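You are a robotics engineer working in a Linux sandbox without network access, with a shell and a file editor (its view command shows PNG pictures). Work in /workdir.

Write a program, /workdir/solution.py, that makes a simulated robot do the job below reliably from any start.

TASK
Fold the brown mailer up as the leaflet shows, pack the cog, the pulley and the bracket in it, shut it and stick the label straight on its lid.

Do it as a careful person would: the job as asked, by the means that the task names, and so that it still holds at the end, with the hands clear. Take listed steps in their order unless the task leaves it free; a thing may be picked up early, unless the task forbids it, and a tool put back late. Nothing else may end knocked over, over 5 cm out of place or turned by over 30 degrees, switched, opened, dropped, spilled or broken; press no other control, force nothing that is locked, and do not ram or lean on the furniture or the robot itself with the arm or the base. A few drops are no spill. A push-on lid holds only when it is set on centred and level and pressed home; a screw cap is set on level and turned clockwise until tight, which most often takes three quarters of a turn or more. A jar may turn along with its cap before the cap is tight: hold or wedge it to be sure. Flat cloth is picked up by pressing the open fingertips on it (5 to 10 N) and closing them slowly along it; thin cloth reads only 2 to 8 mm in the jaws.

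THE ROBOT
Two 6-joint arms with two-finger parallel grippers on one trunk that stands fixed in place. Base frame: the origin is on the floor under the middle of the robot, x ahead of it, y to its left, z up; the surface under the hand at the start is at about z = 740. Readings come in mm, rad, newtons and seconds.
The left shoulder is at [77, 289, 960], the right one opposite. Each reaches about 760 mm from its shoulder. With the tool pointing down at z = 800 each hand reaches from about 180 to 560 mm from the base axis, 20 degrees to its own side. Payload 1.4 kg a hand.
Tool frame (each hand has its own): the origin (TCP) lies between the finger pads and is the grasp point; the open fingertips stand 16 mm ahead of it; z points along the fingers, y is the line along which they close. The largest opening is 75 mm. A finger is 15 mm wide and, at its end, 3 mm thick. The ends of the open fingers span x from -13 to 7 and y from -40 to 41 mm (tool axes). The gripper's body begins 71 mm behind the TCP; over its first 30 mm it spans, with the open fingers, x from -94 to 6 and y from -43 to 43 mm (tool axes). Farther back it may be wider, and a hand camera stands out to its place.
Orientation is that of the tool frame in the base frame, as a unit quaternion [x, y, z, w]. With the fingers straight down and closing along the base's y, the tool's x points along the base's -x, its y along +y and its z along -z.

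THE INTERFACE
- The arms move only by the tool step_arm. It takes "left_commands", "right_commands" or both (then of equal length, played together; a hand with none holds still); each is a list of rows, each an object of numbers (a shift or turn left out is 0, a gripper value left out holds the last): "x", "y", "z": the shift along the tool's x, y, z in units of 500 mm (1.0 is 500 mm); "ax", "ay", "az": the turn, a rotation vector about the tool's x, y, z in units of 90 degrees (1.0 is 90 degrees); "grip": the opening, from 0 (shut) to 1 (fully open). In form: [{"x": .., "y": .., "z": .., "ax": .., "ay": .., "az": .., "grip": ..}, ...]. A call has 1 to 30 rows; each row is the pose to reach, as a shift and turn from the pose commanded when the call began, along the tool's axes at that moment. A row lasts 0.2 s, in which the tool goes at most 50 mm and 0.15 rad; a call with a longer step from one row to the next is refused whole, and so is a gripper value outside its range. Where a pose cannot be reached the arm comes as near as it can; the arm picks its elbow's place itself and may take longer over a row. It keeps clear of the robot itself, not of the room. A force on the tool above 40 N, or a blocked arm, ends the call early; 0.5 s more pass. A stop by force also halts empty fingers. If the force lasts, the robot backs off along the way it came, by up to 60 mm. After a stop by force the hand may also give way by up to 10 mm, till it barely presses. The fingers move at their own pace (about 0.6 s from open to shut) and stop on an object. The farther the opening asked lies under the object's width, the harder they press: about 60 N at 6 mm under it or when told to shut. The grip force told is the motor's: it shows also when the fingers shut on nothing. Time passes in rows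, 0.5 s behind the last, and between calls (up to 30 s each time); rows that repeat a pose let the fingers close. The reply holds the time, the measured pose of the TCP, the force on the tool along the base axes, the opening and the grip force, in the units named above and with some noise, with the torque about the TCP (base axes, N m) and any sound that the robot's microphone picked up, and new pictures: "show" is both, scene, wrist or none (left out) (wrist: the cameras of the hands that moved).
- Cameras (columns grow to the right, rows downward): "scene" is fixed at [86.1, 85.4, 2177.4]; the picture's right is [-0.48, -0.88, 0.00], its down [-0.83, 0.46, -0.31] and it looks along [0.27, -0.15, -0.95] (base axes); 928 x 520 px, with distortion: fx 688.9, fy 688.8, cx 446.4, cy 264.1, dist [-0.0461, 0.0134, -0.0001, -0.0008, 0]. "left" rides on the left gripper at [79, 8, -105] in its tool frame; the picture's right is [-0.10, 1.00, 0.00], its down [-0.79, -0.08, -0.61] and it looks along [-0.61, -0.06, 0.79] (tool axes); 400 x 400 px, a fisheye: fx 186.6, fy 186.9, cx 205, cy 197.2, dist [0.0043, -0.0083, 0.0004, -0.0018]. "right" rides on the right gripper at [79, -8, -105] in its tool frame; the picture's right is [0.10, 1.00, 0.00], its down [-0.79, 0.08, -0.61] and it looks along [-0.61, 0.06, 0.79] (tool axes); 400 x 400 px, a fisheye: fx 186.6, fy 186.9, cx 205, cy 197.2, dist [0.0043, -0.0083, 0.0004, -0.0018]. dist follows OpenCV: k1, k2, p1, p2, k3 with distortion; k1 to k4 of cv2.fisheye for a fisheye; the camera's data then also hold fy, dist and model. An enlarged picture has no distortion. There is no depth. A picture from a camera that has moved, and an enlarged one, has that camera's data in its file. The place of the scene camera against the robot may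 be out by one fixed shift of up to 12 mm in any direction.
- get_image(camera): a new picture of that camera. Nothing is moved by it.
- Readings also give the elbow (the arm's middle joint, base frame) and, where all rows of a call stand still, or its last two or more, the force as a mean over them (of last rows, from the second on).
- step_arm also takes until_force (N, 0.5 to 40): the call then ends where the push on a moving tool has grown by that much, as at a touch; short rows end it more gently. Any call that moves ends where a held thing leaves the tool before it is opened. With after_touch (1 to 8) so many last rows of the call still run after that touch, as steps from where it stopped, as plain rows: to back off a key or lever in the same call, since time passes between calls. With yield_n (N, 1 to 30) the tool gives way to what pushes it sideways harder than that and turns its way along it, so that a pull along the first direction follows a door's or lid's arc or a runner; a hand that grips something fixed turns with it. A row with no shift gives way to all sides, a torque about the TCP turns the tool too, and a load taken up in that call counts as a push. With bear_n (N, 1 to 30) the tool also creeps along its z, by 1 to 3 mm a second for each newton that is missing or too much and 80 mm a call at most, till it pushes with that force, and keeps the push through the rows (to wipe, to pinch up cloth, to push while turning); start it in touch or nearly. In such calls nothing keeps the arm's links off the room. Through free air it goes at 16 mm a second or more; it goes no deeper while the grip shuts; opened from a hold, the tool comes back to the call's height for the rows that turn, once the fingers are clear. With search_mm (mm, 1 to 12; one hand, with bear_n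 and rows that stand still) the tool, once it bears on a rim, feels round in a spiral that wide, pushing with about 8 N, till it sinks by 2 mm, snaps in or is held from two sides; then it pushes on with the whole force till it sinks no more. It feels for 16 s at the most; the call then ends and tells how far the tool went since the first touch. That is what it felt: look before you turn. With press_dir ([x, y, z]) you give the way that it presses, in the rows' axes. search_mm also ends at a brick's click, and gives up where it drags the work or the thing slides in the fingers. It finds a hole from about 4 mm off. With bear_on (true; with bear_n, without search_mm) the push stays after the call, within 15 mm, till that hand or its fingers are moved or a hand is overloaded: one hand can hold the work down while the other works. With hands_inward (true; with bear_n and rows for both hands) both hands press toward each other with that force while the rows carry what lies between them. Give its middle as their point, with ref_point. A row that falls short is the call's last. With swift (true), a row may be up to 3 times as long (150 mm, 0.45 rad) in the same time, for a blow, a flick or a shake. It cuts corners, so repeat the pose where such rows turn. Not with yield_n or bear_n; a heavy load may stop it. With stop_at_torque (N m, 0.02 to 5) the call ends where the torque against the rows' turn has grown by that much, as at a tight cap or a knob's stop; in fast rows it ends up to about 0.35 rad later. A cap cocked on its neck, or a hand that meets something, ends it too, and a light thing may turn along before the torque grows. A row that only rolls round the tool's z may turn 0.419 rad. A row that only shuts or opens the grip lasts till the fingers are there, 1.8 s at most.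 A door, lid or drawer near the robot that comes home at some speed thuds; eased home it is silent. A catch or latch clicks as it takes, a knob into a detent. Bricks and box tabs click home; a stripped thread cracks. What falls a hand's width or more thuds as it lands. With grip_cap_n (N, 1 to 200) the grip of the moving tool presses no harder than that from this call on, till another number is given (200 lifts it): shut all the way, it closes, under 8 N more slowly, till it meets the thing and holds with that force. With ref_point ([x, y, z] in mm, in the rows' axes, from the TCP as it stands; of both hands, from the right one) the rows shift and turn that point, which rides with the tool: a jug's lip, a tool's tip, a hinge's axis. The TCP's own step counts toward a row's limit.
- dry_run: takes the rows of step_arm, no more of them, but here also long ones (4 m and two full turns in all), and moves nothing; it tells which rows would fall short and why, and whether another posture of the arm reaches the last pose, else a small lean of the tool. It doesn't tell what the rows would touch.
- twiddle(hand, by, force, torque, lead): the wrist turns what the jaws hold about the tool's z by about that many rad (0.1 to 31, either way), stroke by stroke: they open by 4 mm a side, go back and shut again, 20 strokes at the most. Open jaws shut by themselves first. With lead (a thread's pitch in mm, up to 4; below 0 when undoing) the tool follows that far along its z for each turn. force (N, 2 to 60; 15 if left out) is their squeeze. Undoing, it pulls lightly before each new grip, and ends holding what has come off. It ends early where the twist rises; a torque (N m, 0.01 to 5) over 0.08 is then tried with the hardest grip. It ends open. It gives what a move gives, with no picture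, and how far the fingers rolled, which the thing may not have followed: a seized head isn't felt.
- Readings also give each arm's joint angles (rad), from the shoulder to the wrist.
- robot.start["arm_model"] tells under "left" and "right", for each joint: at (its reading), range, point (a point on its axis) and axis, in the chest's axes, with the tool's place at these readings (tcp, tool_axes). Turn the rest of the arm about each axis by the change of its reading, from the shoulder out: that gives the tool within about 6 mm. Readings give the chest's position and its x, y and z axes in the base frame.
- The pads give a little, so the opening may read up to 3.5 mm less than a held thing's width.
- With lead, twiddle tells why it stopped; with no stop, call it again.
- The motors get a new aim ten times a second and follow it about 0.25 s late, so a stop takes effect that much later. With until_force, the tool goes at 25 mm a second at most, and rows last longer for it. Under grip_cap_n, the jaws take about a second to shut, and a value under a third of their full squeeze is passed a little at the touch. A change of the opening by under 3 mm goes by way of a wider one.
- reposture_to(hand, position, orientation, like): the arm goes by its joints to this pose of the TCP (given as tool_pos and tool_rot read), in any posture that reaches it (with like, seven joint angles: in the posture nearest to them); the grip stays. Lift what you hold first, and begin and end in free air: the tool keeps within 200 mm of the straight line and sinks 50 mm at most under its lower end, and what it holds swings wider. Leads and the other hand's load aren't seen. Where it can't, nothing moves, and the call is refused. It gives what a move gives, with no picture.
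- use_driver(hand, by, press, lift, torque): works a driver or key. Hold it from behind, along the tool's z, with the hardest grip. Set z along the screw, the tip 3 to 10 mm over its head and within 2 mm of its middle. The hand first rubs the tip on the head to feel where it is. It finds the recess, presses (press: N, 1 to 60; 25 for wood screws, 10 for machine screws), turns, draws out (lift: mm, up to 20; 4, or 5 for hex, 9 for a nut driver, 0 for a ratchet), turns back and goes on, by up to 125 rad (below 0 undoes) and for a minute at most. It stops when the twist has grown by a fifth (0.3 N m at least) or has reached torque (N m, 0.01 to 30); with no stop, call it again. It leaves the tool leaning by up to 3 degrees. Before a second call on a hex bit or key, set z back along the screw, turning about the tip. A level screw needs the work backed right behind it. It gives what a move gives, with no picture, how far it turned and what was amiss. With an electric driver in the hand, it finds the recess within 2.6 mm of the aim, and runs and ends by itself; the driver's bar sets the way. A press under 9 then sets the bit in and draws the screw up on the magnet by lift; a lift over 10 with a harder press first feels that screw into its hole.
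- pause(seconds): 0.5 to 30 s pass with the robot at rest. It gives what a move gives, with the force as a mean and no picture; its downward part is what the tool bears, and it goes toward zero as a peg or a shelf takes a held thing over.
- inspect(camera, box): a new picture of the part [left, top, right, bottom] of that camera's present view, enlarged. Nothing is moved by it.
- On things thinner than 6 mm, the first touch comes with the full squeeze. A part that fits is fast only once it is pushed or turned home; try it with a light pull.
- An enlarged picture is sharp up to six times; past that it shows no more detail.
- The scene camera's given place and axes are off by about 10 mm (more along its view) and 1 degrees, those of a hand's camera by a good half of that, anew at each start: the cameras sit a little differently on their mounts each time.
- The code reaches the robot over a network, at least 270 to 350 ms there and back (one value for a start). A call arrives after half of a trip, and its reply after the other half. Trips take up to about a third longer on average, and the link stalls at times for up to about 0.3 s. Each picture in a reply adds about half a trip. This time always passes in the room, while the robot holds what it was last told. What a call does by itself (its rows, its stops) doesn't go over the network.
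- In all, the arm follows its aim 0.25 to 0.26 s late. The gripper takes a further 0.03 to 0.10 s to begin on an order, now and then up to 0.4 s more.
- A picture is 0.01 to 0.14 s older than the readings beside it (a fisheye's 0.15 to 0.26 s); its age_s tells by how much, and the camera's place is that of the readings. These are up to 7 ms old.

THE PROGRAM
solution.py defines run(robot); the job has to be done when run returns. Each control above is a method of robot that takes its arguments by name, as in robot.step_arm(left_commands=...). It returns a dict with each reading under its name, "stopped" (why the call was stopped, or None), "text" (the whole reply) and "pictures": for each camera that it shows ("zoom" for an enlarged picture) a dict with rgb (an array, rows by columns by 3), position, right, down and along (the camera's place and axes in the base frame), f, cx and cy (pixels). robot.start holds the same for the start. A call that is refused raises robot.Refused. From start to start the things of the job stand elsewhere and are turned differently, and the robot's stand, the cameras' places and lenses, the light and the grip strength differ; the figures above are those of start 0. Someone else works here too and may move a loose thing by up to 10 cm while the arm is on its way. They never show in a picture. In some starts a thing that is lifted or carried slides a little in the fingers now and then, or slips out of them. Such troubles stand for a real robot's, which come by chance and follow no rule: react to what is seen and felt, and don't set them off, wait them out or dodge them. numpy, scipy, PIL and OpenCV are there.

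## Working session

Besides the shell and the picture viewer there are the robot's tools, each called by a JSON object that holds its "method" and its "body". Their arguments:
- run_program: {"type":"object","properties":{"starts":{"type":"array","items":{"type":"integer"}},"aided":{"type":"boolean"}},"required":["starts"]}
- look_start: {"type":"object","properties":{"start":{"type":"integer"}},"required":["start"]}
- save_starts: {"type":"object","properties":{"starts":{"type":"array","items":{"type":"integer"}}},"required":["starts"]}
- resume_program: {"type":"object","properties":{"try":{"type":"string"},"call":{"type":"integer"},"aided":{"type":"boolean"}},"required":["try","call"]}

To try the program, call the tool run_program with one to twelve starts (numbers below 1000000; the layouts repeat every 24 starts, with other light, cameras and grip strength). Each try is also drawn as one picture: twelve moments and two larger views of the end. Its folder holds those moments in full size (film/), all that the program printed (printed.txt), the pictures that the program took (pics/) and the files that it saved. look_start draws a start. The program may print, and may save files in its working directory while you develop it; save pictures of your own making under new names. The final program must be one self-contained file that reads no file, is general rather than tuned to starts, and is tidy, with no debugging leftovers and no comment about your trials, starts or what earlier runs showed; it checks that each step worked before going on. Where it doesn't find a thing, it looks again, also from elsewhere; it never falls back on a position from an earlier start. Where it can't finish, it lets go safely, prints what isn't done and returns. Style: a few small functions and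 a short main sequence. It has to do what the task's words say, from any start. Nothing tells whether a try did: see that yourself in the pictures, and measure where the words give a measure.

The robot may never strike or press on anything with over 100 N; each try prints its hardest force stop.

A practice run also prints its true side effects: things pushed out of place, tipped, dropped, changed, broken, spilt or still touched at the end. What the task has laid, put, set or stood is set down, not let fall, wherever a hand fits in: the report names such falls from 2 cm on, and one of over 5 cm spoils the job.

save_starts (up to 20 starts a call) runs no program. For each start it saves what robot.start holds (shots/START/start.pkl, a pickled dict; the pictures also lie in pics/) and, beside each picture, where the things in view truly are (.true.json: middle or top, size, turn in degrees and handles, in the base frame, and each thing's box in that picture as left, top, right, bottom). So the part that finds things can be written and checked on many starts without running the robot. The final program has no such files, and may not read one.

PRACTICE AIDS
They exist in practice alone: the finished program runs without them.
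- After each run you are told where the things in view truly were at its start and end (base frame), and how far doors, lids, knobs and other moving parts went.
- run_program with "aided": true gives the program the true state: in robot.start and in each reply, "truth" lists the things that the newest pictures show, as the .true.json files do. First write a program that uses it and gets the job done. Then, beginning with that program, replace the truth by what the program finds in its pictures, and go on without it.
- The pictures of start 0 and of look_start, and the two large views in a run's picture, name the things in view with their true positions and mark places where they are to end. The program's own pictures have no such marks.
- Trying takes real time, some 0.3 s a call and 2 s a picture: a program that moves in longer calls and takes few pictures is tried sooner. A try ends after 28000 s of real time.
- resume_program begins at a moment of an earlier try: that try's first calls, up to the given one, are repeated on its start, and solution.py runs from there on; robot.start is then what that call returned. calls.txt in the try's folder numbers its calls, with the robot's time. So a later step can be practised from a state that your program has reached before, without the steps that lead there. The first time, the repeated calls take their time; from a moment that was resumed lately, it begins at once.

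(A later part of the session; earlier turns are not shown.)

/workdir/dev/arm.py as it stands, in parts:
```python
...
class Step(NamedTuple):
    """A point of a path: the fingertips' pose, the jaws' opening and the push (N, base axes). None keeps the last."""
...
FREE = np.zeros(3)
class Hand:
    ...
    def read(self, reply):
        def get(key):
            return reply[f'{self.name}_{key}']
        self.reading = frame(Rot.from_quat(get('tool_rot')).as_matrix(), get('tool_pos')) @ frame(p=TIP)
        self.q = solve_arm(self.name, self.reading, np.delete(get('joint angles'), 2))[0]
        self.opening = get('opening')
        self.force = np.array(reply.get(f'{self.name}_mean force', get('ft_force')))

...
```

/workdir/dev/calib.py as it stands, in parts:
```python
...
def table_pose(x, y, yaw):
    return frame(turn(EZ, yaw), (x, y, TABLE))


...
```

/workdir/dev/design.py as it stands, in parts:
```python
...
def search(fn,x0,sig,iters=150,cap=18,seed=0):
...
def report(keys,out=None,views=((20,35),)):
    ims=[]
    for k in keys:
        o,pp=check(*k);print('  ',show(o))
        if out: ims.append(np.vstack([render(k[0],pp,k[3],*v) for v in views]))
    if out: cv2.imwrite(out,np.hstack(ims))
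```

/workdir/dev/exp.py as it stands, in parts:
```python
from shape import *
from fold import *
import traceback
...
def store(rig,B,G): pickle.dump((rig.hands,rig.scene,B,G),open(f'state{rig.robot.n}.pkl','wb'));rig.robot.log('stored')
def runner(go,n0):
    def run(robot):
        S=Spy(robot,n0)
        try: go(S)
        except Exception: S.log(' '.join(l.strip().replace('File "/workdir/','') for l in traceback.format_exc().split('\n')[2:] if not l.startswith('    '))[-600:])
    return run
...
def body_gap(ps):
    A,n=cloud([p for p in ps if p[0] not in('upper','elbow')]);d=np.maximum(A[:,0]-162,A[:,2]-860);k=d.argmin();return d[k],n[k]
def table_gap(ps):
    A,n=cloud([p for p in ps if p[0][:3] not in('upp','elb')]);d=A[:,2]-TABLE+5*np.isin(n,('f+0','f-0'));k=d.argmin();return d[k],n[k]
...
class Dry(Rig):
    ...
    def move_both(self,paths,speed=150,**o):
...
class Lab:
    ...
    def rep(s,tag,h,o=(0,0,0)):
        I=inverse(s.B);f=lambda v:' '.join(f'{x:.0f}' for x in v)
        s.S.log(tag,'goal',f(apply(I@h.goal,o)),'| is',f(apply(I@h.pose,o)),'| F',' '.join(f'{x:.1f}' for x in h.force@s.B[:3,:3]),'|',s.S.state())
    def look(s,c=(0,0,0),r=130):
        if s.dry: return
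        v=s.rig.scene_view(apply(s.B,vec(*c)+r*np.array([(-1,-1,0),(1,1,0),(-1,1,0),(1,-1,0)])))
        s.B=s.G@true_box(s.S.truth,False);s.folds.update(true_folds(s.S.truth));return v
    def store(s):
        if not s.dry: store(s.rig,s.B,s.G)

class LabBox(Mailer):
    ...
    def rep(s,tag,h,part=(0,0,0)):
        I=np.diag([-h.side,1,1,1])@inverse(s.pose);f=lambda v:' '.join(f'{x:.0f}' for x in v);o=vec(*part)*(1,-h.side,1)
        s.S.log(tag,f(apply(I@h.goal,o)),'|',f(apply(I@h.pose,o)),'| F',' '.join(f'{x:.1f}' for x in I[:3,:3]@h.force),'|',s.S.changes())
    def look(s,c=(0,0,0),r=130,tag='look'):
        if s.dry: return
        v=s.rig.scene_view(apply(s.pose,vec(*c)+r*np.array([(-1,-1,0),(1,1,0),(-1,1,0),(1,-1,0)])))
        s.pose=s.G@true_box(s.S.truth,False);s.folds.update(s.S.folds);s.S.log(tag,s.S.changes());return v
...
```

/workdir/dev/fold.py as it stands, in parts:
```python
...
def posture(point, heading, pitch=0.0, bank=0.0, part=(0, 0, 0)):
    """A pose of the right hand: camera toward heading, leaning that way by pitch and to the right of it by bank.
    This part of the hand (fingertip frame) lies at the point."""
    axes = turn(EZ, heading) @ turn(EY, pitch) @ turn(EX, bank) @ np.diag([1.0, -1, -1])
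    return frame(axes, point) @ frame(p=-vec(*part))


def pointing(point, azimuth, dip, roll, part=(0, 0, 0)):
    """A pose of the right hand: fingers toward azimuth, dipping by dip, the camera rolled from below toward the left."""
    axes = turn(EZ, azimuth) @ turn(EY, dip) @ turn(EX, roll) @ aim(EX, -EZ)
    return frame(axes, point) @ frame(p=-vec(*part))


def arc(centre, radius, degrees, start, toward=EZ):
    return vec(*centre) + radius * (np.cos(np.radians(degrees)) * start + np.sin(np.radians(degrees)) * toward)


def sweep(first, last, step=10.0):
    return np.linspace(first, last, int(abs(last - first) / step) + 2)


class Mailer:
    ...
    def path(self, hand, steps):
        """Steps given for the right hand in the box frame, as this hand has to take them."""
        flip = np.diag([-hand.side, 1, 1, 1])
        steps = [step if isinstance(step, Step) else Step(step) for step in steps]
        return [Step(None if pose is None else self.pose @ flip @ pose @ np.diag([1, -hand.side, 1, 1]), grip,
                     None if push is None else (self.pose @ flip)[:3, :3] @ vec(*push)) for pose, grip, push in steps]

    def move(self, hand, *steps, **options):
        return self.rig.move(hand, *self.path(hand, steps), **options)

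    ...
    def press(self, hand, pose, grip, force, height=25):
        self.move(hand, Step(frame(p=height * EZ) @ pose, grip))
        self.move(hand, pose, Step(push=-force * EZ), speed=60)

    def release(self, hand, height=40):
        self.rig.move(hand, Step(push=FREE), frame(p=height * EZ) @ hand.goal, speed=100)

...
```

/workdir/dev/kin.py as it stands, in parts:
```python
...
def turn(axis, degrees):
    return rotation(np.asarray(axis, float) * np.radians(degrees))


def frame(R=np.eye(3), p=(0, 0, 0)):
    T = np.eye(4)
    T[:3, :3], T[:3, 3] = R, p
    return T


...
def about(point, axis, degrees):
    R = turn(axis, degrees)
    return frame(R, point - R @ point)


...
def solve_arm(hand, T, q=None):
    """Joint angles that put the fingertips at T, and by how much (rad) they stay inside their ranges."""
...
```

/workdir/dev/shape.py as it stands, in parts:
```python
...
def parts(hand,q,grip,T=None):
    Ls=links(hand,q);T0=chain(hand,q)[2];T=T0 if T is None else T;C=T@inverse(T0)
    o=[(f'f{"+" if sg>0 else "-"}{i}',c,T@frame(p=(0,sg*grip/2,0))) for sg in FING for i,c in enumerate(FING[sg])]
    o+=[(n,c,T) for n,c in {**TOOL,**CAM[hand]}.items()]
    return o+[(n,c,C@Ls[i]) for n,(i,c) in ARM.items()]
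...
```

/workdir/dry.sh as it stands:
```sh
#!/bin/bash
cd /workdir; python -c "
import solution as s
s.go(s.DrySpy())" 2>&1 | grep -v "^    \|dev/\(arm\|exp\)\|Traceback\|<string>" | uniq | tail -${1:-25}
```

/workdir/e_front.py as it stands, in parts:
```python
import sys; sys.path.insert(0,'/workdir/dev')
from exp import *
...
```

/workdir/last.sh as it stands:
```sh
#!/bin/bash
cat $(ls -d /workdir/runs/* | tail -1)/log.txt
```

{"method": "resume_program", "body": {"try": "030_start14", "call": 433, "aided": true}}

```text
start 14: the program ran to its end; ended at 528 s after 31 calls; force stops 0; side effects: post box right inner is still touched; picture: runs/031_start14/film.png
truly, at the start (base frame, mm): brown mailer middle [342.0, 29.0, 741.0], turned -108.0 degrees; cog middle [511.0, 156.0, 748.0], turned -55.0 degrees; brown mailer inside top [346.0, 28.0, 743.0], turned -108.0 degrees; pulley middle [432.0, 298.0, 748.0], turned 138.0 degrees; bracket middle [541.0, 264.0, 748.0], turned -125.0 degrees; label middle [510.0, -414.0, 815.0], turned -96.0 degrees; brown mailer right outer wall middle [302.0, -92.0, 741.0], turned to -0.0 degrees (shut 90.0, open 0.0); brown mailer right wall top middle [290.0, -127.0, 741.0], turned to -0.0 degrees (shut 90.0, open 0.0); brown mailer right inner wall middle [279.0, -162.0, 741.0], turned to -0.0 degrees (shut 90.0, open 0.0); brown mailer right back ear middle [387.0, -104.0, 741.0], turned to 0.0 degrees (shut 90.0, open 0.0); brown mailer right front ear middle [227.0, -51.0, 741.0], turned to -0.0 degrees (shut 90.0, open 0.0); brown mailer back wall middle [424.0, 2.0, 741.0], turned to -0.0 degrees (shut 90.0, open 0.0); brown mailer right lid wing middle [469.0, -126.0, 741.0], turned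 to 0.0 degrees (shut 90.0, open 0.0); brown mailer front wall middle [262.0, 56.0, 741.0], turned to 0.0 degrees (shut 90.0, open 0.0); brown mailer lid middle [503.0, -24.0, 741.0], turned to -0.0 degrees (shut 90.0, open 0.0); brown mailer left back ear middle [458.0, 110.0, 741.0], turned to 0.0 degrees (shut 90.0, open 0.0)
truly, at the end (base frame, mm): brown mailer middle [372.0, -1.0, 742.0], turned -93.0 degrees; cog middle [511.0, 156.0, 748.0], turned -55.0 degrees; brown mailer inside top [376.0, -1.0, 743.0], turned -93.0 degrees; pulley middle [432.0, 298.0, 748.0], turned 138.0 degrees; bracket middle [541.0, 264.0, 748.0], turned -125.0 degrees; label middle [510.0, -414.0, 815.0], turned -96.0 degrees; brown mailer right inner wall middle [362.0, -169.0, 784.0], turned to 75.4 degrees (shut 90.0, open 0.0); brown mailer right wall top middle [363.0, -165.0, 750.0], turned to 8.3 degrees (shut 90.0, open 0.0); brown mailer right outer wall middle [365.0, -128.0, 745.0], turned to 5.5 degrees (shut 90.0, open 0.0); brown mailer right front ear middle [284.0, -109.0, 753.0], turned to 0.1 degrees (shut 90.0, open 0.0); brown mailer left lid wing middle [539.0, 97.0, 782.0], turned to 0.8 degrees (shut 90.0, open 0.0); brown mailer lid middle [534.0, -10.0, 783.0], turned to 0.5 degrees (shut 90.0, open 0.0); brown mailer left back ear middle [460.0, 107.0, 753.0], turned to 0.8 degrees (shut 90.0, open 0.0); brown mailer back wall middle [455.0, -6.0, 754.0], turned to 20.0 degrees (shut 90.0, open 0.0); brown mailer right back ear middle [448.0, -118.0, 753.0], turned to 0.1 degrees (shut 90.0, open 0.0); brown mailer tuck flap middle [609.0, -14.0, 811.0], turned to 0.0 degrees (shut 90.0, open 0.0)
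truly, parts that move: brown mailer right outer wall turns from 90 (shut) to 0 (open) degrees: -0 at the start, -0 to 8.2 on the way, 5.5 at the end; brown mailer right wall top turns from 90 (shut) to 0 (open) degrees: -0 at the start, -0.7 to 14 on the way, 8.3 at the end; brown mailer right inner wall turns from 90 (shut) to 0 (open) degrees: -0 at the start, -0 to 77.2 on the way, 75.4 at the end; brown mailer right back ear turns from 90 (shut) to 0 (open) degrees: 0 at the start, -2.8 to 0.1 on the way, 0.1 at the end; brown mailer right front ear turns from 90 (shut) to 0 (open) degrees: -0 at the start, -1.1 to 0.1 on the way, 0.1 at the end; brown mailer back wall turns from 90 (shut) to 0 (open) degrees: -0 at the start, -0.6 to 59 on the way, 20 at the end; brown mailer right lid wing turns from 90 (shut) to 0 (open) degrees: 0 at the start, 0 to 0.1 on the way, 0.1 at the end; brown mailer front wall turns from 90 (shut) to 0 (open) degrees: 0 at the start, 0 to 54.5 on the way, 20 at the end
```

```bash
cd /workdir; ./last.sh
```

```text
#439 15 LO=2 RI=74 RO=7 RT=8 X=367 Y=-2 Z=13 front=14 tilt=15 yaw=-93
#439 R 168 -9 61 | 167 -12 62 | F -1.4 2.4 -0.1 | 
#441 30 LO=3 X=362 Z=26 front=30 tilt=30
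#441 R 168 -26 70 | 167 -29 71 | F -1.8 4.2 -0.1 | 
#443 55 RI=75 RO=5 X=347 Y=0 Z=43 front=54 tilt=55
#443 R 168 -57 74 | 167 -60 74 | F -0.8 1.4 0.9 | 
#445 20 X=366 Y=-2 Z=18 front=20 tilt=20
#445 R 168 -14 65 | 168 -17 64 | F 0.5 -0.6 -0.7 | 
#448 0 LO=0 X=371 Z=1 tilt=0
#448 R 168 5 48 | 168 4 49 | F 1.5 -4.0 0.8 | 
#449 look 
#449 stored
#454 15 LO=2 RI=73 RO=8 X=373 Z=13 back=14 tilt=14
#454 R 168 -5 65 | 168 -5 66 | F 0.5 -1.6 -0.4 | 
#456 30 X=378 Z=26 back=29 tilt=30
#456 R 168 13 78 | 168 14 78 | F -1.1 -2.5 0.0 | 
#458 60 RBE=-3 X=396 Z=46 back=59 tilt=59
#458 R 168 56 87 | 168 58 88 | F 1.4 -4.6 1.2 | 
#460 20 RBE=0 RI=75 RO=7 X=374 Z=18 back=20 tilt=20
#460 R 168 0 70 | 167 1 70 | F -0.6 1.5 0.0 | 
#463 0 RO=6 X=372 Z=1 tilt=0
#463 R 168 -20 48 | 167 -19 48 | F -0.1 1.4 0.7 | 
#464 look 
#464 stored
```

```bash
cd /workdir; cat > t18.py <<'E'
import sys; sys.path.insert(0,'dev')
from design import *
def front(x):
    h0,p0,b0,h1,p1,b1,fx,ha,hd,hr,hx=x
    for X in (350,385):
      B=table_pose(X,20,-90);H=Step(pointing((hx,12,3),ha,hd,hr),0,(0,0,-21));H2=Step(posture((157,0,3),-90,0,-30),0,(0,0,-21))
      def f(a):
          o=[np.interp(a,(25,160),v) for v in ((h0,h1),(p0,p1),(b0,b1))]
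          return Step(posture(arc((fx,-51.5,0),56,a-np.interp(a,(25,65),(12,5)),-EY),*o),0,(0,0,0))
      for a in (25,70,115): yield B,f(a),H,{'right inner':45,'back':86,'front':a},(),('front!',)
      for a in (115,160): yield B,f(a),H2,{'right inner':45,'back':86,'front':a},('right inner',),('front!',)
x=search(front,(0,10,42,0,10,25,35,170,55,60,30),(10,10,2,10,10,8,10,20,10,30,10),iters=100)
report([*front(x)][:5],'v/d.png',((-40,30),))
E
time python t18.py | head -12
```

```text
x [-25. -11.  32. -10.  17.  21.  41. 174.  54.  86.  43.] cost 962.7
   r:motor~right wing -1, r:f-2~right back ear -1, r:f-1~back -1, r:body~lid -1
   r:motor~right wing -1, r:f-2~right back ear -1, r:f-1~back -1, r:body~lid -1
   r:motor~right wing -1, r:f-2~right back ear -1, r:f-1~back -1, r:body~lid -1
   r:f-2~right inner 7, r:body~right wing 23, r:f+2~right back ear 28, r:f+1~right front ear 35
   r:f-2~right inner 7, r:f+0~right front ear 19, r:body~right wing 23, r:f+2~right back ear 28
   r:motor~right wing -1, r:f-2~right back ear -1, r:f-1~back -1, r:body~lid -1
   r:motor~right wing -1, r:f-2~right back ear -1, r:f-1~back -1, r:body~lid -1
   r:motor~right wing -1, r:f-2~right back ear -1, r:f-1~back -1, r:body~lid -1
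   r:f-2~right inner 7, r:body~right wing 23, r:f+2~right back ear 28, r:f+1~right front ear 35
   r:f-2~right inner 7, r:f+0~right front ear 19, r:body~right wing 23, r:f+2~right back ear 28
   r:motor~right wing -1, r:f-2~right back ear -1, r:f-1~back -1, r:body~lid -1
real	0m35.072s
user	0m34.009s
sys	0m0.654s
```

```bash
cd /workdir; sed -i 's/^x=search.*/x=search(front,(0,15,40,0,15,25,40,160,55,0,40),(10,10,1,10,10,8,10,10,5,10,5),iters=60)/' t18.py; python t18.py | head -11
```

```text
x [  1.  22.  34.  16.   7.  37.  44. 152.  53. -14.  34.] cost 291.3
   l:motor~robot -10, r:body~lid 11, r:cam~right inner 20, r:body~right wing 21
   r:body~lid 11, l:body~robot 14, r:body~front 15, r:cam~right inner 20
   r:f+2~front -1, f+2/body 9, r:body~right front ear 9, r:body~lid 11
   r:f-2~right inner 7, r:body~right wing 23, r:f+2~right back ear 28, r:f+1~right front ear 35
   r:f-2~right inner 7, r:f+0~right front ear 19, r:body~right wing 23, r:f+2~right back ear 28
   l:motor~robot 9, r:body~lid 11, r:cam~right inner 20, r:body~right wing 21
   r:body~lid 11, r:body~front 15, r:cam~right inner 20, r:body~right front ear 20
   r:f+2~front -1, f+2/body 9, r:body~right front ear 9, r:body~lid 11
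   r:f-2~right inner 7, r:body~right wing 23, r:f+2~right back ear 28, r:f+1~right front ear 35
   r:f-2~right inner 7, r:f+0~right front ear 19, r:body~right wing 23, r:f+2~right back ear 28
```

```bash
cd /workdir; cat > solution.py <<'E'
import sys; sys.path.insert(0,'/workdir/dev')
from exp import *
def go(S):
    m=LabBox(S,'/workdir/runs/031_start14/state464.pkl');rig=m.rig;L,R=rig.hands;rep=m.rep
    def shift(*p): return frame(p=p)
    def back(a,x=58,r=193):
        return pointing(arc((x,51.5,5),r,a,EY),*[np.interp(a,(0,90,160),v) for v in ((150,160,185),(45,48,45),(50,100,120))])
    def front(a,x=40,r=56):
        o=[np.interp(a,(25,160),v) for v in ((0,10),(25,15),(36,33))]
        return posture(arc((x,-51.5,0),r,a-np.interp(a,(25,65),(14,3)),-EY),*o)
    PINCH=posture((168,-20,48),-90,55)
    m.move(R,Step(shift(20,0,0)@PINCH,70),shift(20,-20,50)@PINCH,speed=80)
    m.press(R,pointing((30,8,3),155,56,0),0,21,60)
    m.move(L,shift(0,-25,60)@front(20),shift(0,-25,0)@front(20))
    for a0,a1 in ((20,40),(40,70),(70,100),(100,50)):
        m.move(L,*[front(a) for a in sweep(a0,a1)],speed=60);m.look((0,-50,0),tag=a1);rep('L',L)
    m.move(L,shift(40,-15,100)@front(50),shift(70,0,60)@back(12),shift(60,0,0)@back(12))
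    for a0,a1 in ((12,40),(40,80),(80,35)):
        m.move(L,*[back(a) for a in sweep(a0,a1)],speed=100);m.look((0,50,0),tag=a1);rep('L',L)
    m.release(R,30);m.move(R,posture((150,0,60),-90,0,-30))
    m.press(R,posture((157,0,3),-90,0,-30),0,21,40);m.store()
    for a0,a1 in ((35,100),(100,130),(130,150),(150,158),(158,70)):
        m.move(L,*[back(a) for a in sweep(a0,a1)],speed=100);m.look((0,20,0),tag=a1);rep('L',L)
    m.move(L,shift(60,0,60)@back(70),shift(100,-25,200)@front(45),shift(0,-25,60)@front(45,0),shift(0,-20,0)@front(45,0));m.store()
    for a0,a1 in ((45,80),(80,110),(110,140),(140,158),(158,75)):
        m.move(L,*[front(a,0,np.interp(a,(65,160),(61,48))) for a in sweep(a0,a1)],speed=60);m.look((0,-30,0),tag=a1);rep('L',L)
    m.store()
run=runner(go,464)
E
./dry.sh
```

```text
go:12 ['body -7 cam']
go:13 ['body -0 cam']
go:14 ['body -16 motor']
go:16 ['body -7 motor']
go:24 ['body 3 body']
```

```bash
cd /workdir; python - <<'E'
s=open('solution.py').read()
s=s.replace("    PINCH=","""    def hook(a): return posture(arc(arc((40,-51.5,0),68,a,-EY),-13,max(a,70),-EY),0,15,20,(0,22,0))
    PINCH=""",1)
s=s.replace("shift(0,-25,60)@front(20),shift(0,-25,0)@front(20)","Step(shift(0,-20,60)@hook(20),44),shift(0,-10,0)@hook(20)")
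s=s.replace("m.move(L,*[front(a) for","m.move(L,*[hook(a) for").replace("shift(40,-15,100)@front(50),shift(70,0,60)@back(12)","shift(0,-15,50)@hook(50),Step(shift(70,0,60)@back(12),0)")
s=s.replace("(25,15),(36,33)","(15,15),(28,33)")
open('solution.py','w').write(s)
E
./dry.sh
```

```text
go:13 ['body -7 cam']
go:14 ['body -0 cam']
go:17 ['arms 4 f+2 body']
go:17 ['arms 2 f+2 body']
```

```bash
cd /workdir; sed -i 's/shift(20,-20,50)@PINCH/posture((188,-10,100),-90,30)/; s/arc((40,-51.5,0),68,a,-EY),-13,max(a,70),-EY),0,15,20/arc((50,-51.5,0),68,a,-EY),-13,max(a,70),-EY),0,25,20/' solution.py; ./dry.sh
```

```text
(no output)
```

{"method": "resume_program", "body": {"try": "031_start14", "call": 464, "aided": true}}

```text
start 14: the program ran to its end; ended at 549 s after 12 calls; force stops 0; side effects: post box is still touched; post box front is still touched; picture: runs/032_start14/film.png
truly, at the start (base frame, mm): brown mailer middle [342.0, 29.0, 741.0], turned -108.0 degrees; cog middle [511.0, 156.0, 748.0], turned -55.0 degrees; brown mailer inside top [346.0, 28.0, 743.0], turned -108.0 degrees; pulley middle [432.0, 298.0, 748.0], turned 138.0 degrees; bracket middle [541.0, 264.0, 748.0], turned -125.0 degrees; label middle [510.0, -414.0, 815.0], turned -96.0 degrees; brown mailer right outer wall middle [302.0, -92.0, 741.0], turned to -0.0 degrees (shut 90.0, open 0.0); brown mailer right wall top middle [290.0, -127.0, 741.0], turned to -0.0 degrees (shut 90.0, open 0.0); brown mailer right inner wall middle [279.0, -162.0, 741.0], turned to -0.0 degrees (shut 90.0, open 0.0); brown mailer right back ear middle [387.0, -104.0, 741.0], turned to 0.0 degrees (shut 90.0, open 0.0); brown mailer right front ear middle [227.0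, -51.0, 741.0], turned to -0.0 degrees (shut 90.0, open 0.0); brown mailer back wall middle [424.0, 2.0, 741.0], turned to -0.0 degrees (shut 90.0, open 0.0); brown mailer right lid wing middle [469.0, -126.0, 741.0], turned to 0.0 degrees (shut 90.0, open 0.0); brown mailer front wall middle [262.0, 56.0, 741.0], turned to 0.0 degrees (shut 90.0, open 0.0); brown mailer lid middle [503.0, -24.0, 741.0], turned to -0.0 degrees (shut 90.0, open 0.0); brown mailer left back ear middle [458.0, 110.0, 741.0], turned to 0.0 degrees (shut 90.0, open 0.0)
truly, at the end (base frame, mm): brown mailer middle [375.0, 19.0, 741.0], turned -98.0 degrees; cog middle [511.0, 156.0, 748.0], turned -55.0 degrees; brown mailer inside top [379.0, 19.0, 743.0], turned -98.0 degrees; pulley middle [432.0, 298.0, 748.0], turned 138.0 degrees; bracket middle [541.0, 264.0, 748.0], turned -125.0 degrees; label middle [510.0, -414.0, 815.0], turned -96.0 degrees; brown mailer left front ear middle [314.0, 141.0, 762.0], turned to 0.3 degrees (shut 90.0, open 0.0); brown mailer front wall middle [298.0, 30.0, 763.0], turned to 39.5 degrees (shut 90.0, open 0.0); brown mailer right outer wall middle [357.0, -107.0, 742.0], turned to 0.5 degrees (shut 90.0, open 0.0); brown mailer right back ear middle [440.0, -104.0, 753.0], turned to 0.1 degrees (shut 90.0, open 0.0); brown mailer back wall middle [457.0, 8.0, 753.0], turned to 20.4 degrees (shut 90.0, open 0.0); brown mailer right front ear middle [283.0, -82.0, 762.0], turned to 0.1 degrees (shut 90.0, open 0.0); brown mailer right wall top middle [352.0, -144.0, 742.0], turned to 1.1 degrees (shut 90.0, open 0.0); brown mailer left outer wall middle [392.0, 145.0, 742.0], turned to 0.1 degrees (shut 90.0, open 0.0); brown mailer right inner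 wall middle [348.0, -170.0, 766.0], turned to 43.8 degrees (shut 90.0, open 0.0); brown mailer left wall top middle [397.0, 182.0, 742.0], turned to 0.4 degrees (shut 90.0, open 0.0)
truly, parts that move: brown mailer right outer wall turns from 90 (shut) to 0 (open) degrees: -0 at the start, -0 to 8.2 on the way, 0.5 at the end; brown mailer right wall top turns from 90 (shut) to 0 (open) degrees: -0 at the start, -0 to 10.5 on the way, 1.1 at the end; brown mailer right inner wall turns from 90 (shut) to 0 (open) degrees: -0 at the start, -0 to 77.2 on the way, 43.8 at the end; brown mailer right back ear turns from 90 (shut) to 0 (open) degrees: 0 at the start, -2.8 to 0.1 on the way, 0.1 at the end; brown mailer right front ear turns from 90 (shut) to 0 (open) degrees: -0 at the start, -1.1 to 0.1 on the way, 0.1 at the end; brown mailer back wall turns from 90 (shut) to 0 (open) degrees: -0 at the start, -0.6 to 59 on the way, 20.4 at the end; brown mailer right lid wing turns from 90 (shut) to 0 (open) degrees: 0 at the start, 0 to 0.1 on the way, 0.1 at the end; brown mailer front wall turns from 90 (shut) to 0 (open) degrees: 0 at the start, 0 to 54.5 on the way, 39.5 at the end
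```

```bash
cd /workdir; ./last.sh
```

```text
#470 40 RI=44 X=372 Y=19 back=20 front=32 yaw=-97
#470 L 28 -80 38 | 30 -87 35 | F 0.6 -0.9 -1.5 | 
#472 70 front=46
#472 L 53 -51 59 | 54 -76 46 | F -0.1 -2.6 0.8 | 
#474 100 X=374 front=48
#474 L 53 -23 61 | 54 -73 45 | F 0.6 -8.5 5.3 | 
#476 50 front=40
#476 L 53 -71 47 | 54 -82 41 | F -1.2 0.2 1.1 | 
#476 File "solution.py", line 18, in go dev/fold.py", line 37, in move dev/arm.py", line 143, in move dev/arm.py", line 147, in move_both dev/arm.py", line 103, in plan arm.Failed: the left arm cannot reach [637. 115. 845.] [0.11 1.31 0.39 1.03 0.87 0.08] 
```

```bash
cd /workdir; cat > solution.py <<'E'
import sys; sys.path.insert(0,'/workdir/dev')
from exp import *
def shift(*p): return frame(p=p)
def go(S):
    m=LabBox(S,'/workdir/runs/026_start14/state419.pkl');rig=m.rig;L,R=rig.hands;rep=m.rep
    def peek(tag,c=(0,0,0)):
        p=m.pose;m.look(c,tag=tag);m.pose=p
    m.look()
    HOLD=pointing((25,5,3),155,56,0)
    m.move(L,Step(posture((220,0,80),-90),50))
    m.press(R,HOLD,0,21)
    o=(0,-25,0)
    def tip(a,r): return posture(arc((166,0,0),r,a,EX),-90,0,-6,o)
    m.move(L,tip(15,82));m.move(L,tip(0,77),Step(push=(0,0,-2)),tip(0,69.5),speed=40)
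    m.move_both({L:[Step(push=(-9,0,-2))],R:[Step(push=(-4,0,-21))]},speed=40)
    m.move(L,*[Step(tip(a,69.5),push=turn(-EY,max(0,a-10))@vec(-9,0,0)*min(1,(75-a)/40)) for a in sweep(5,55)],speed=60);rep('55',L,o)
    m.move_both({L:[Step(tip(70,62),push=(-2,0,0)),tip(88,52),Step(posture((168,0,50),-90),12,FREE)],R:[Step(push=(0,0,-21))]},speed=60);rep('85',L,o)
    def twist(P,sy,a): return about(vec(0,51.5*sy,1.4),-sy*EX,a)@P
    def grip(P): m.move(L,Step(grip=12),P,Step(grip=0),Step(),Step())
    def tw(P,sy,a0,a1): m.move(L,*[twist(P,sy,a) for a in sweep(a0,a1)],speed=80);peek(f'tw {a1}')
    P=posture((168,5,48),-90,-29);grip(P)
    m.release(R,30);m.press(R,posture((30,-85,3),-20,25,10),0,21)
    tw(P,-1,0,55);tw(P,-1,55,30);m.release(R,100);tw(P,-1,30,0)
    m.press(R,posture((55,113,3),0,35,0),0,21,80)
    P=posture((168,-15,48),-90,45);grip(P);tw(P,1,0,50);tw(P,1,50,24)
    P=posture((168,-26,44),-90,103);grip(twist(P,1,24));tw(P,1,24,92);tw(P,1,92,52)
    m.release(R,20);m.move(R,posture((200,113,60),0,35,0));tw(P,1,52,25)
    m.move(R,pointing((200,10,150),155,56,0),shift(0,0,60)@HOLD)
    m.store()
run=runner(go,419)
E
./dry.sh
```

```text
  File "/workdir/solution.py", line 21, in go
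  File "/workdir/solution.py", line 19, in grip
  File "/workdir/dev/fold.py", line 37, in move
arm.Failed: the left arm cannot reach [389. 168. 788.] [0.29 1.22 0.82 1.63 1.43 0.22]
```

```bash
cd /workdir; cat > t19.py <<'E'
import sys; sys.path.insert(0,'dev')
from design import *
def twist(P,sy,a): return about(vec(0,51.5*sy,1.4),-sy*EX,a)@P
def ok(B,T):
    flip=np.diag([-1.,1,1,1]);T=B@flip@T@np.diag([1,-1.,1,1]);q,m=solve_arm('left',T)
    if m<.1 or q[2]<.6: return False
    ps=parts('left',q,0);return body_gap(ps)[0]>12 and table_gap(ps)[0]>8
for psi in (90,70,50):
  for X,Y in ((360,0),(385,40),(410,0),(450,20)):
    B=table_pose(X,Y,-90);out=[]
    for sy,y,a in ((-1,5,0),(-1,5,55),(-1,5,70),(-1,5,90),(1,-20,0),(1,-20,25),(1,-20,60),(1,-20,75),(1,-20,92)):
        r=[rho for rho in range(-90,131,5) if ok(B,twist(about(vec(168,0,1.4),EY,90-psi)@posture((168,y,48),-90,rho),sy,a))]
        out.append(f'{sy*a}:{min(r)}..{max(r)}{"" if len(r)==(max(r)-min(r))//5+1 else "*"}' if r else f'{sy*a}:-')
    print(psi,X,Y,*out)
E
python t19.py
```

```text
90 360 0 0:-25..65 -55:-90..-30 -70:-90..-45 -90:-90..-70 0:-30..40 25:0..95 60:45..130 75:65..130 92:85..130
90 385 40 0:-25..65 -55:-85..-25 -70:-90..-45 -90:-90..-70 0:-30..60 25:5..90 60:50..130 75:65..130 92:85..130
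90 410 0 0:-20..65 -55:-80..10 -70:-90..-35 -90:-90..-70 0:-20..65 25:10..95 60:55..130 75:70..130 92:95..130
90 450 20 0:-10..65 -55:-75..15 -70:-90..-5 -90:-90..-30 0:-15..65 25:15..95 60:60..130 75:80..130 92:100..130
70 360 0 0:-30..55 -55:-90..-30 -70:-90..-50 -90:-90..-70 0:-35..40 25:-5..85 60:40..130 75:60..130 92:80..130
70 385 40 0:-25..60 -55:-85..-20 -70:-90..-45 -90:-90..-70 0:-30..50 25:0..85 60:45..130 75:60..130 92:85..130
70 410 0 0:-20..60 -55:-80..-5 -70:-90..-20 -90:-90..-65 0:-25..60 25:5..95 60:45..130 75:65..130 92:90..130
70 450 20 0:-15..60 -55:-75..10 -70:-90..-15 -90:-90..-40 0:-20..60 25:10..95 60:55..130 75:75..130 92:100..130
50 360 0 0:-30..50 -55:-90..-15 -70:-90..-40 -90:-90..-70 0:-30..40 25:-5..70 60:30..130 75:45..130 92:70..130
50 385 40 0:-20..55 -55:-85..0 -70:-90..-15 -90:-90..-60 0:-25..50 25:0..80 60:35..130 75:55..130 92:80..130
50 410 0 0:-20..55 -55:-80..5 -70:-90..-15 -90:-90..-40 0:-25..50 25:0..90 60:35..130 75:55..130 92:85..130
50 450 20 0:-15..55 -55:-75..10 -70:-90..-5 -90:-90..-30 0:-15..55 25:5..95 60:45..130 75:65..130 92:95..130
```

```bash
cd /workdir; python - <<'E'
s=open('solution.py').read()
i=s.index("    P=posture((168,5,48)");j=s.index("run=runner")
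s=s[:i]+'''    def handle(y,rho,psi=50): return about(vec(168,0,1.4),EY,90-psi)@posture((168,y,48),-90,rho)
    grip(handle(5,0,90));m.move(L,*[handle(5,0,p) for p in sweep(90,50)]);peek('psi')
    P=handle(5,-25);grip(P)
    m.release(R,30);m.press(R,posture((30,-85,3),-20,25,10),0,21)
    tw(P,-1,0,62);tw(P,-1,62,34);m.release(R,100);tw(P,-1,34,0)
    m.press(R,posture((55,113,3),0,35,0),0,21,80)
    P=handle(-20,42);grip(P);tw(P,1,0,66);tw(P,1,66,32)
    P=handle(-20,78);grip(twist(P,1,32));tw(P,1,32,95);tw(P,1,95,54)
    m.release(R,20);m.move(R,posture((220,113,60),0,35,0),pointing((220,10,150),155,56,0));tw(P,1,54,0)
    m.move(L,Step(grip=20),P@shift(0,0,-60));m.look()
    m.store()
'''+s[j:]
open('solution.py','w').write(s)
E
./dry.sh
```

```text
  File "/workdir/solution.py", line 28, in go
  File "/workdir/solution.py", line 20, in tw
  File "/workdir/dev/fold.py", line 37, in move
arm.Failed: the left arm cannot reach [479. 193. 810.] [0.11 1.24 0.57 1.61 1.39 0.76]
grip:19 ['margin 0.03']
go:24 ['body 6 cam']
tw:20 ['body 6 cam', 'margin 0.03']
tw:20 ['body 6 cam']
tw:20 ['margin 0.03']
grip:19 ['margin 0.03']
```

```bash
cd /workdir; python - <<'E'
s=open('solution.py').read()
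s=s.replace("handle(5,-25)","handle(5,-20)").replace("0,62)","0,58)").replace("62,34)","58,32)").replace("34,0)","32,0)")
s=s.replace("handle(-20,42);grip(P);tw(P,1,0,66);tw(P,1,66,32)","handle(-20,38);grip(P);tw(P,1,0,60);tw(P,1,60,30)")
s=s.replace("P=handle(-20,78);grip(twist(P,1,32));tw(P,1,32,95);tw(P,1,95,54)","P=handle(-20,80);grip(twist(P,1,30));tw(P,1,30,90);tw(P,1,90,50);P=handle(0,35);grip(twist(P,1,50))").replace("tw(P,1,54,0)","tw(P,1,50,0)")
open('solution.py','w').write(s)
E
./dry.sh
```

```text
go:24 ['body 6 cam']
tw:20 ['body 6 cam']
```

```bash
cd /workdir; sed -i 's/posture((30,-85,3),-20,25,10)/posture((30,-85,3),0,25,5)/' solution.py; ./dry.sh
```

```text
(no output)
```

{"method": "resume_program", "body": {"try": "026_start14", "call": 419, "aided": true}}

```text
start 14: the program ran to its end; ended at 535 s after 42 calls; force stops 0; side effects: none; picture: runs/033_start14/film.png
truly, at the start (base frame, mm): brown mailer middle [342.0, 29.0, 741.0], turned -108.0 degrees; cog middle [511.0, 156.0, 748.0], turned -55.0 degrees; brown mailer inside top [346.0, 28.0, 743.0], turned -108.0 degrees; pulley middle [432.0, 298.0, 748.0], turned 138.0 degrees; bracket middle [541.0, 264.0, 748.0], turned -125.0 degrees; label middle [510.0, -414.0, 815.0], turned -96.0 degrees; brown mailer right outer wall middle [302.0, -92.0, 741.0], turned to -0.0 degrees (shut 90.0, open 0.0); brown mailer right wall top middle [290.0, -127.0, 741.0], turned to -0.0 degrees (shut 90.0, open 0.0); brown mailer right inner wall middle [279.0, -162.0, 741.0], turned to -0.0 degrees (shut 90.0, open 0.0); brown mailer right back ear middle [387.0, -104.0, 741.0], turned to 0.0 degrees (shut 90.0, open 0.0); brown mailer right front ear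 middle [227.0, -51.0, 741.0], turned to -0.0 degrees (shut 90.0, open 0.0); brown mailer back wall middle [424.0, 2.0, 741.0], turned to -0.0 degrees (shut 90.0, open 0.0); brown mailer right lid wing middle [469.0, -126.0, 741.0], turned to 0.0 degrees (shut 90.0, open 0.0); brown mailer front wall middle [262.0, 56.0, 741.0], turned to 0.0 degrees (shut 90.0, open 0.0); brown mailer lid middle [503.0, -24.0, 741.0], turned to -0.0 degrees (shut 90.0, open 0.0); brown mailer left back ear middle [458.0, 110.0, 741.0], turned to 0.0 degrees (shut 90.0, open 0.0)
truly, at the end (base frame, mm): brown mailer middle [382.0, -6.0, 771.0], turned -90.0 degrees; cog middle [511.0, 156.0, 748.0], turned -55.0 degrees; brown mailer inside top [386.0, -6.0, 770.0], turned -90.0 degrees; pulley middle [432.0, 298.0, 748.0], turned 138.0 degrees; bracket middle [541.0, 264.0, 748.0], turned -125.0 degrees; label middle [510.0, -414.0, 815.0], turned -96.0 degrees; brown mailer left inner wall middle [392.0, 189.0, 786.0], turned to 34.7 degrees (shut 90.0, open 0.0); brown mailer left wall top middle [382.0, 158.0, 771.0], turned to -1.6 degrees (shut 90.0, open 0.0); brown mailer left front ear middle [324.0, 106.0, 829.0], turned to 0.2 degrees (shut 90.0, open 0.0); brown mailer right inner wall middle [382.0, -208.0, 772.0], turned to 0.6 degrees (shut 90.0, open 0.0); brown mailer left outer wall middle [382.0, 121.0, 771.0], turned to -0.0 degrees (shut 90.0, open 0.0); brown mailer right front ear middle [324.0, -119.0, 829.0], turned to 0.1 degrees (shut 90.0, open 0.0); brown mailer right wall top middle [382.0, -171.0, 771.0], turned to 0.2 degrees (shut 90.0, open 0.0); brown mailer right outer wall middle [382.0, -134.0, 771.0], turned to 0.0 degrees (shut 90.0, open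 0.0); brown mailer left back ear middle [457.0, 106.0, 742.0], turned to 1.2 degrees (shut 90.0, open 0.0); brown mailer right back ear middle [457.0, -119.0, 742.0], turned to 0.4 degrees (shut 90.0, open 0.0)
truly, parts that move: brown mailer right outer wall turns from 90 (shut) to 0 (open) degrees: -0 at the start, -0 to 2.5 on the way, 0 at the end; brown mailer right wall top turns from 90 (shut) to 0 (open) degrees: -0 at the start, -0.7 to 0.3 on the way, 0.2 at the end; brown mailer right inner wall turns from 90 (shut) to 0 (open) degrees: -0 at the start, -0 to 0.7 on the way, 0.6 at the end; brown mailer right back ear turns from 90 (shut) to 0 (open) degrees: 0 at the start, 0 to 0.4 on the way, 0.4 at the end; brown mailer right front ear turns from 90 (shut) to 0 (open) degrees: -0 at the start, -0 to 0.1 on the way, 0.1 at the end; brown mailer back wall turns from 90 (shut) to 0 (open) degrees: -0 at the start, -0.3 to 85.6 on the way, 44.9 at the end; brown mailer right lid wing turns from 90 (shut) to 0 (open) degrees: 0 at the start, 0 to 0.7 on the way, 0.7 at the end; brown mailer front wall turns from 90 (shut) to 0 (open) degrees: 0 at the start, 0 to 56.7 on the way, 27 at the end
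```

```bash
cd /workdir; ./last.sh
```

```text
#420 look X=369 yaw=-93
#427 55 206 0 57 | 205 -0 54 | F 2.4 2.6 0.7 | LI=40 LT=14
#428 85 193 -0 50 | 197 -0 51 | F 0.4 0.2 1.0 | LI=72 LO=3 LT=8
#431 psi LI=47 LO=0 LT=2
#437 tw 58 LO=2 RO=2 X=345 Z=44 front=57 tilt=57
#439 tw 32 X=361 Z=27 front=31 tilt=31
#442 tw 0 RO=0 X=369 Z=1 front=27 tilt=0
#447 tw 60 X=394 Y=-2 Z=46 back=58 lid=2 tilt=59
#449 tw 30 LI=46 X=376 Y=0 Z=26 back=29 tilt=29
#452 tw 90 X=416 Y=-5 Z=53 back=86 tilt=87
#454 tw 50 LI=47 X=384 Y=-3 Z=39 back=47 tilt=48
#459 tw 0 LBE=1 LI=49 LO=-0 LT=-0 X=373 Y=-8 Z=4 back=45 lid=0 tilt=4 yaw=-91
#461 look LI=35 LT=-2 X=382 Y=-6 Z=30 tilt=35
#461 stored
```

```bash
cd /workdir; cat >> dev/fold.py <<'E'


def shift(*p):
    return frame(p=p)
E
cat > dev/steps.py <<'E'
from fold import *

FLOOR_HOLD = pointing((25, 5, 3), 155, 56, 0)
FLAP_HOLD = posture((157, 0, 3), -90, 0, -30)
HOLD = 21.0
SHUT = (Step(grip=0), Step(), Step())


def handle(y, pitch, slope=50):
    """The pose that pinches the raised end of the side flap."""
    return about(vec(168, 0, 1.4), EY, 90 - slope) @ posture((168, y, 48), -90, pitch)


def regrip(box, hand, pose):
    box.move(hand, Step(grip=12), pose, *SHUT)


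def lift_flap(box, hand, helper):
    """Raise the end of a flat side flap by pressing a finger against its edge, and pinch it."""
    def edge(angle, radius):
        return posture(arc((166, 0, 0), radius, angle, EX), -90, 0, -6, (0, -25, 0))
    box.move(hand, Step(posture((220, 0, 80), -90), 50), edge(15, 82))
    box.move(hand, edge(0, 77), Step(push=(0, 0, -2)), edge(0, 69.5), speed=40)
    box.move_both({hand: [Step(push=(-9, 0, -2))], helper: [Step(push=(-4, 0, -HOLD))]}, speed=40)
    box.move(hand, *(Step(edge(a, 69.5), push=-arc(FREE, 9 * min(1, (75 - a) / 40), max(0, a - 10), EX))
                     for a in sweep(5, 55)), speed=60)
    box.move_both({hand: [Step(edge(70, 62), push=(-2, 0, 0)), edge(88, 52), Step(handle(0, 0, 90), 12, FREE), *SHUT],
                   helper: [Step(push=-HOLD * EZ)]}, speed=60)


def twist(box, hand, grasp, wall, first, last):
    side = 1 if wall == 'back' else -1
    box.move(hand, *(about(vec(0, HALF_DEPTH * side, 1.4), -side * EX, a) @ grasp for a in sweep(first, last)), speed=80)
    box.peek(f'twist {last}')


def start_walls(box):
    left, right = box.rig.hands
    def tipped(pose, a):
        return about(vec(0, HALF_DEPTH, 1.4), -EX, a) @ pose
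    box.press(right, FLOOR_HOLD, 0, HOLD)
    lift_flap(box, left, right)
    box.move(left, *(handle(0, 0, slope) for slope in sweep(90, 50)))
    regrip(box, left, handle(5, -20))
    box.release(right, 30)
    box.press(right, posture((30, -85, 3), 0, 25, 5), 0, HOLD)
    twist(box, left, handle(5, -20), 'front', 0, 58)
    twist(box, left, handle(5, -20), 'front', 58, 30)
    box.release(right, 100)
    twist(box, left, handle(5, -20), 'front', 30, 0)
    box.press(right, posture((55, 110, 3), 0, 35, 0), 0, HOLD, 80)
    for grasp, first, top, rest in ((handle(-20, 38), 0, 60, 30), (handle(-20, 80), 30, 90, 49)):
        regrip(box, left, tipped(grasp, first))
        twist(box, left, grasp, 'back', first, top)
        twist(box, left, grasp, 'back', top, rest)
    regrip(box, left, tipped(handle(0, 35), 49))
    box.release(right, 20)
    box.move(right, posture((220, 113, 60), 0, 35, 0), pointing((220, 10, 150), 155, 56, 0))
    twist(box, left, handle(0, 35), 'back', 49, -2)
    box.press(right, FLOOR_HOLD, 0, HOLD, 60)
    box.move(left, Step(grip=25), handle(0, 35) @ shift(0, 0, -45), handle(0, 0, 60) @ shift(0, 0, -70))


def behind_tuck(a, push=0.0):
    lean = (np.interp(a, (0, 90, 160), v) for v in ((150, 160, 185), (45, 48, 45), (50, 100, 120)))
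    return Step(pointing(arc((58, HALF_DEPTH, 5), 190, a, EY), *lean), 0, arc(FREE, push, a + 90, EY))


def hook_front(box):
    left, right = box.rig.hands
    def hook(a, push=0.0):
        tip = arc(arc((50, -HALF_DEPTH, 0), WALL, a, -EY), -13, max(a, 70), -EY)
        return Step(posture(tip, 0, 25, 20, (0, 22, 0)), 44, arc(FREE, push, a + 90 + max(0, 45 - a), -EY))
    box.move(left, Step(shift(0, -20, 60) @ hook(25).pose, 44), shift(0, -10, 0) @ hook(25).pose)
    for a0, a1 in ((25, 45), (45, 70), (70, 100)):
        box.move(left, *(hook(a, np.interp(a, (25, 55), (0, 5.5))) for a in sweep(a0, a1)), speed=60)
        box.peek(a1); box.rep('L', left)
    box.move(left, *(hook(a, np.interp(a, (55, 100), (0, 5))) for a in sweep(100, 45)), shift(0, -10, 60) @ hook(45).pose)


def overbend(box, top=158):
    left, right = box.rig.hands
    box.move(left, Step(shift(70, -60, 40) @ behind_tuck(38).pose, 0), shift(55, 0, 0) @ behind_tuck(36).pose,
             behind_tuck(36), behind_tuck(44))
    box.release(right, 30)
    box.move(right, shift(0, 0, 50) @ FLAP_HOLD)
    box.look()
    box.press(right, FLAP_HOLD, 0, HOLD)
    box.store()
    for a0, a1 in ((44, 100), (100, 130), (130, 150), (150, top)):
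        box.move(left, *(behind_tuck(a, np.interp(a, (45, 85), (0, 1.8))) for a in sweep(a0, a1)), speed=100)
        box.peek(a1); box.rep('L', left)
    box.move(left, *(behind_tuck(a) for a in sweep(top, 70)))
    def face(a, push=0.0):
        tip = arc((0, -HALF_DEPTH, 0), np.interp(a, (65, 160), (61, 48)), a - np.interp(a, (25, 65), (14, 3)), -EY)
        return Step(posture(tip, 5, 15, 28), 0, arc(FREE, push, a + 115, -EY))
    box.move(left, shift(90, 0, 20) @ behind_tuck(70).pose, shift(170, -15, 200) @ face(45).pose, shift(0, -20, 60) @ face(45).pose)
    box.look()
    box.move(left, shift(0, -15, 0) @ face(45).pose)
    box.store()
    for a0, a1 in ((45, 80), (80, 110), (110, 140), (140, top)):
        box.move(left, *(face(a, np.interp(a, (50, 100, 160), (0, 6.5, 8))) for a in sweep(a0, a1)), speed=60)
        box.peek(a1); box.rep('L', left)
    box.move(left, *(face(a, np.interp(a, (90, 160), (0, 5))) for a in sweep(top, 70)), speed=80)
    box.look()
E
cat >> dev/exp.py <<'E'
    def peek(s,tag,c=(0,0,0)):
        p=s.pose;s.look(c,tag=tag);s.pose=p
E
sed -i 's/^from fold import \*/from steps import */' dev/exp.py
cat > solution.py <<'E'
import sys; sys.path.insert(0,'/workdir/dev')
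from exp import *
def go(S):
    m=LabBox(S,'/workdir/runs/026_start14/state419.pkl')
    m.look();start_walls(m);m.look();m.store();hook_front(m);m.look();m.store();overbend(m);m.store()
run=runner(go,419)
E
./dry.sh
```

```text
overbend:99 ['body 3 body']
```

{"method": "resume_program", "body": {"try": "026_start14", "call": 419, "aided": true}}

```text
start 14: the program ran to its end; ended at 607 s after 78 calls; force stops 2, the hardest at 40 N; side effects: post box right side is still touched; picture: runs/034_start14/film.png
truly, at the start (base frame, mm): brown mailer middle [342.0, 29.0, 741.0], turned -108.0 degrees; cog middle [511.0, 156.0, 748.0], turned -55.0 degrees; brown mailer inside top [346.0, 28.0, 743.0], turned -108.0 degrees; pulley middle [432.0, 298.0, 748.0], turned 138.0 degrees; bracket middle [541.0, 264.0, 748.0], turned -125.0 degrees; label middle [510.0, -414.0, 815.0], turned -96.0 degrees; brown mailer right outer wall middle [302.0, -92.0, 741.0], turned to -0.0 degrees (shut 90.0, open 0.0); brown mailer right wall top middle [290.0, -127.0, 741.0], turned to -0.0 degrees (shut 90.0, open 0.0); brown mailer right inner wall middle [279.0, -162.0, 741.0], turned to -0.0 degrees (shut 90.0, open 0.0); brown mailer right back ear middle [387.0, -104.0, 741.0], turned to 0.0 degrees (shut 90.0, open 0.0); brown mailer right front ear middle [227.0, -51.0, 741.0], turned to -0.0 degrees (shut 90.0, open 0.0); brown mailer back wall middle [424.0, 2.0, 741.0], turned to -0.0 degrees (shut 90.0, open 0.0); brown mailer right lid wing middle [469.0, -126.0, 741.0], turned to 0.0 degrees (shut 90.0, open 0.0); brown mailer front wall middle [262.0, 56.0, 741.0], turned to 0.0 degrees (shut 90.0, open 0.0); brown mailer lid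 middle [503.0, -24.0, 741.0], turned to -0.0 degrees (shut 90.0, open 0.0); brown mailer left back ear middle [458.0, 110.0, 741.0], turned to 0.0 degrees (shut 90.0, open 0.0)
truly, at the end (base frame, mm): brown mailer middle [374.0, -5.0, 742.0], turned -92.0 degrees; cog middle [511.0, 156.0, 748.0], turned -55.0 degrees; brown mailer inside top [378.0, -5.0, 743.0], turned -92.0 degrees; pulley middle [432.0, 298.0, 748.0], turned 138.0 degrees; bracket middle [541.0, 264.0, 748.0], turned -125.0 degrees; label middle [510.0, -414.0, 815.0], turned -96.0 degrees; brown mailer front wall middle [299.0, -3.0, 766.0], turned to 47.1 degrees (shut 90.0, open 0.0); brown mailer right back ear middle [448.0, -120.0, 761.0], turned to 0.7 degrees (shut 90.0, open 0.0); brown mailer right wall top middle [369.0, -170.0, 742.0], turned to 0.2 degrees (shut 90.0, open 0.0); brown mailer right outer wall middle [370.0, -133.0, 741.0], turned to -0.0 degrees (shut 90.0, open 0.0); brown mailer right inner wall middle [368.0, -207.0, 742.0], turned to 0.5 degrees (shut 90.0, open 0.0); brown mailer left front ear middle [303.0, 109.0, 765.0], turned to 0.1 degrees (shut 90.0, open 0.0); brown mailer right lid wing middle [517.0, -116.0, 811.0], turned to 0.7 degrees (shut 90.0, open 0.0); brown mailer right front ear middle [297.0, -116.0, 765.0], turned to 0.1 degrees (shut 90.0, open 0.0); brown mailer back wall middle [453.0, -8.0, 762.0], turned to 36.0 degrees (shut 90.0, open 0.0); brown mailer left outer wall middle [377.0, 122.0, 742.0], turned to 0.1 degrees (shut 90.0, open 0.0)
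truly, parts that move: brown mailer right outer wall turns from 90 (shut) to 0 (open) degrees: -0 at the start, -0 to 3.2 on the way, -0 at the end; brown mailer right wall top turns from 90 (shut) to 0 (open) degrees: -0 at the start, -0.7 to 0.3 on the way, 0.2 at the end; brown mailer right inner wall turns from 90 (shut) to 0 (open) degrees: -0 at the start, -0 to 0.7 on the way, 0.5 at the end; brown mailer right back ear turns from 90 (shut) to 0 (open) degrees: 0 at the start, 0 to 0.8 on the way, 0.7 at the end; brown mailer right front ear turns from 90 (shut) to 0 (open) degrees: -0 at the start, -0 to 0.1 on the way, 0.1 at the end; brown mailer back wall turns from 90 (shut) to 0 (open) degrees: -0 at the start, -0.4 to 87.9 on the way, 36 at the end; brown mailer right lid wing turns from 90 (shut) to 0 (open) degrees: 0 at the start, 0 to 0.8 on the way, 0.7 at the end; brown mailer front wall turns from 90 (shut) to 0 (open) degrees: 0 at the start, 0 to 88.5 on the way, 47.1 at the end
```

```bash
cd /workdir; ./last.sh | tail -n +8
```

```text
#449 twist 90 X=417 Y=-2 Z=53 back=88 tilt=88
#451 twist 49 X=383 Z=39 back=47 tilt=47
#456 twist -2 LI=47 LO=-0 LT=2 RO=0 X=372 Y=-8 Z=5 back=45 tilt=5
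#460 look LI=37 LT=3 X=370 Y=-6 Z=0 back=37 front=25 tilt=0 yaw=-90
#460 stored
#463 45 front=50
#463 L 53 -74 43 | 54 -71 46 | F -0.3 -3.2 -3.5 | 
#465 70 front=84
#465 L 53 -50 59 | 53 -37 65 | F 0.9 -4.8 -1.3 | 
#467 100 front=88
#467 L 53 -21 61 | 52 -30 60 | F -0.4 -5.3 -0.2 | 
#469 look front=47
#469 stored
#470 STOPPED stopped in row 21 (right hand): the force on the tool passed its limit at 40 N (the readings are from after the stop); the commanded pose is now the measured one
#473 look X=373
#475 stored
#477 100 yaw=-92
#477 L 58 18 192 | 58 8 188 | F 0.7 2.0 -0.5 | 
#479 130 
#479 L 58 -71 151 | 61 -79 144 | F 0.5 2.2 0.1 | 
#481 150 
#481 L 58 -113 100 | 64 -121 91 | F 0.4 0.5 0.5 | 
#483 158 
#483 L 58 -125 76 | 63 -129 67 | F 0.4 0.1 1.3 | 
#486 look 
#487 stored
#489 80 
#489 L 0 -65 57 | 1 -49 63 | F -1.1 -0.4 0.2 | 
#491 110 
#491 L 0 -35 52 | 8 -24 48 | F 0.5 -0.9 0.6 | 
#493 140 
#493 L 0 -14 35 | 18 -27 13 | F 0.5 -1.2 1.2 | 
#495 158 
#495 L 0 -8 20 | 20 -31 2 | F 2.3 -3.9 8.3 | 
#497 look 
#497 stored
```

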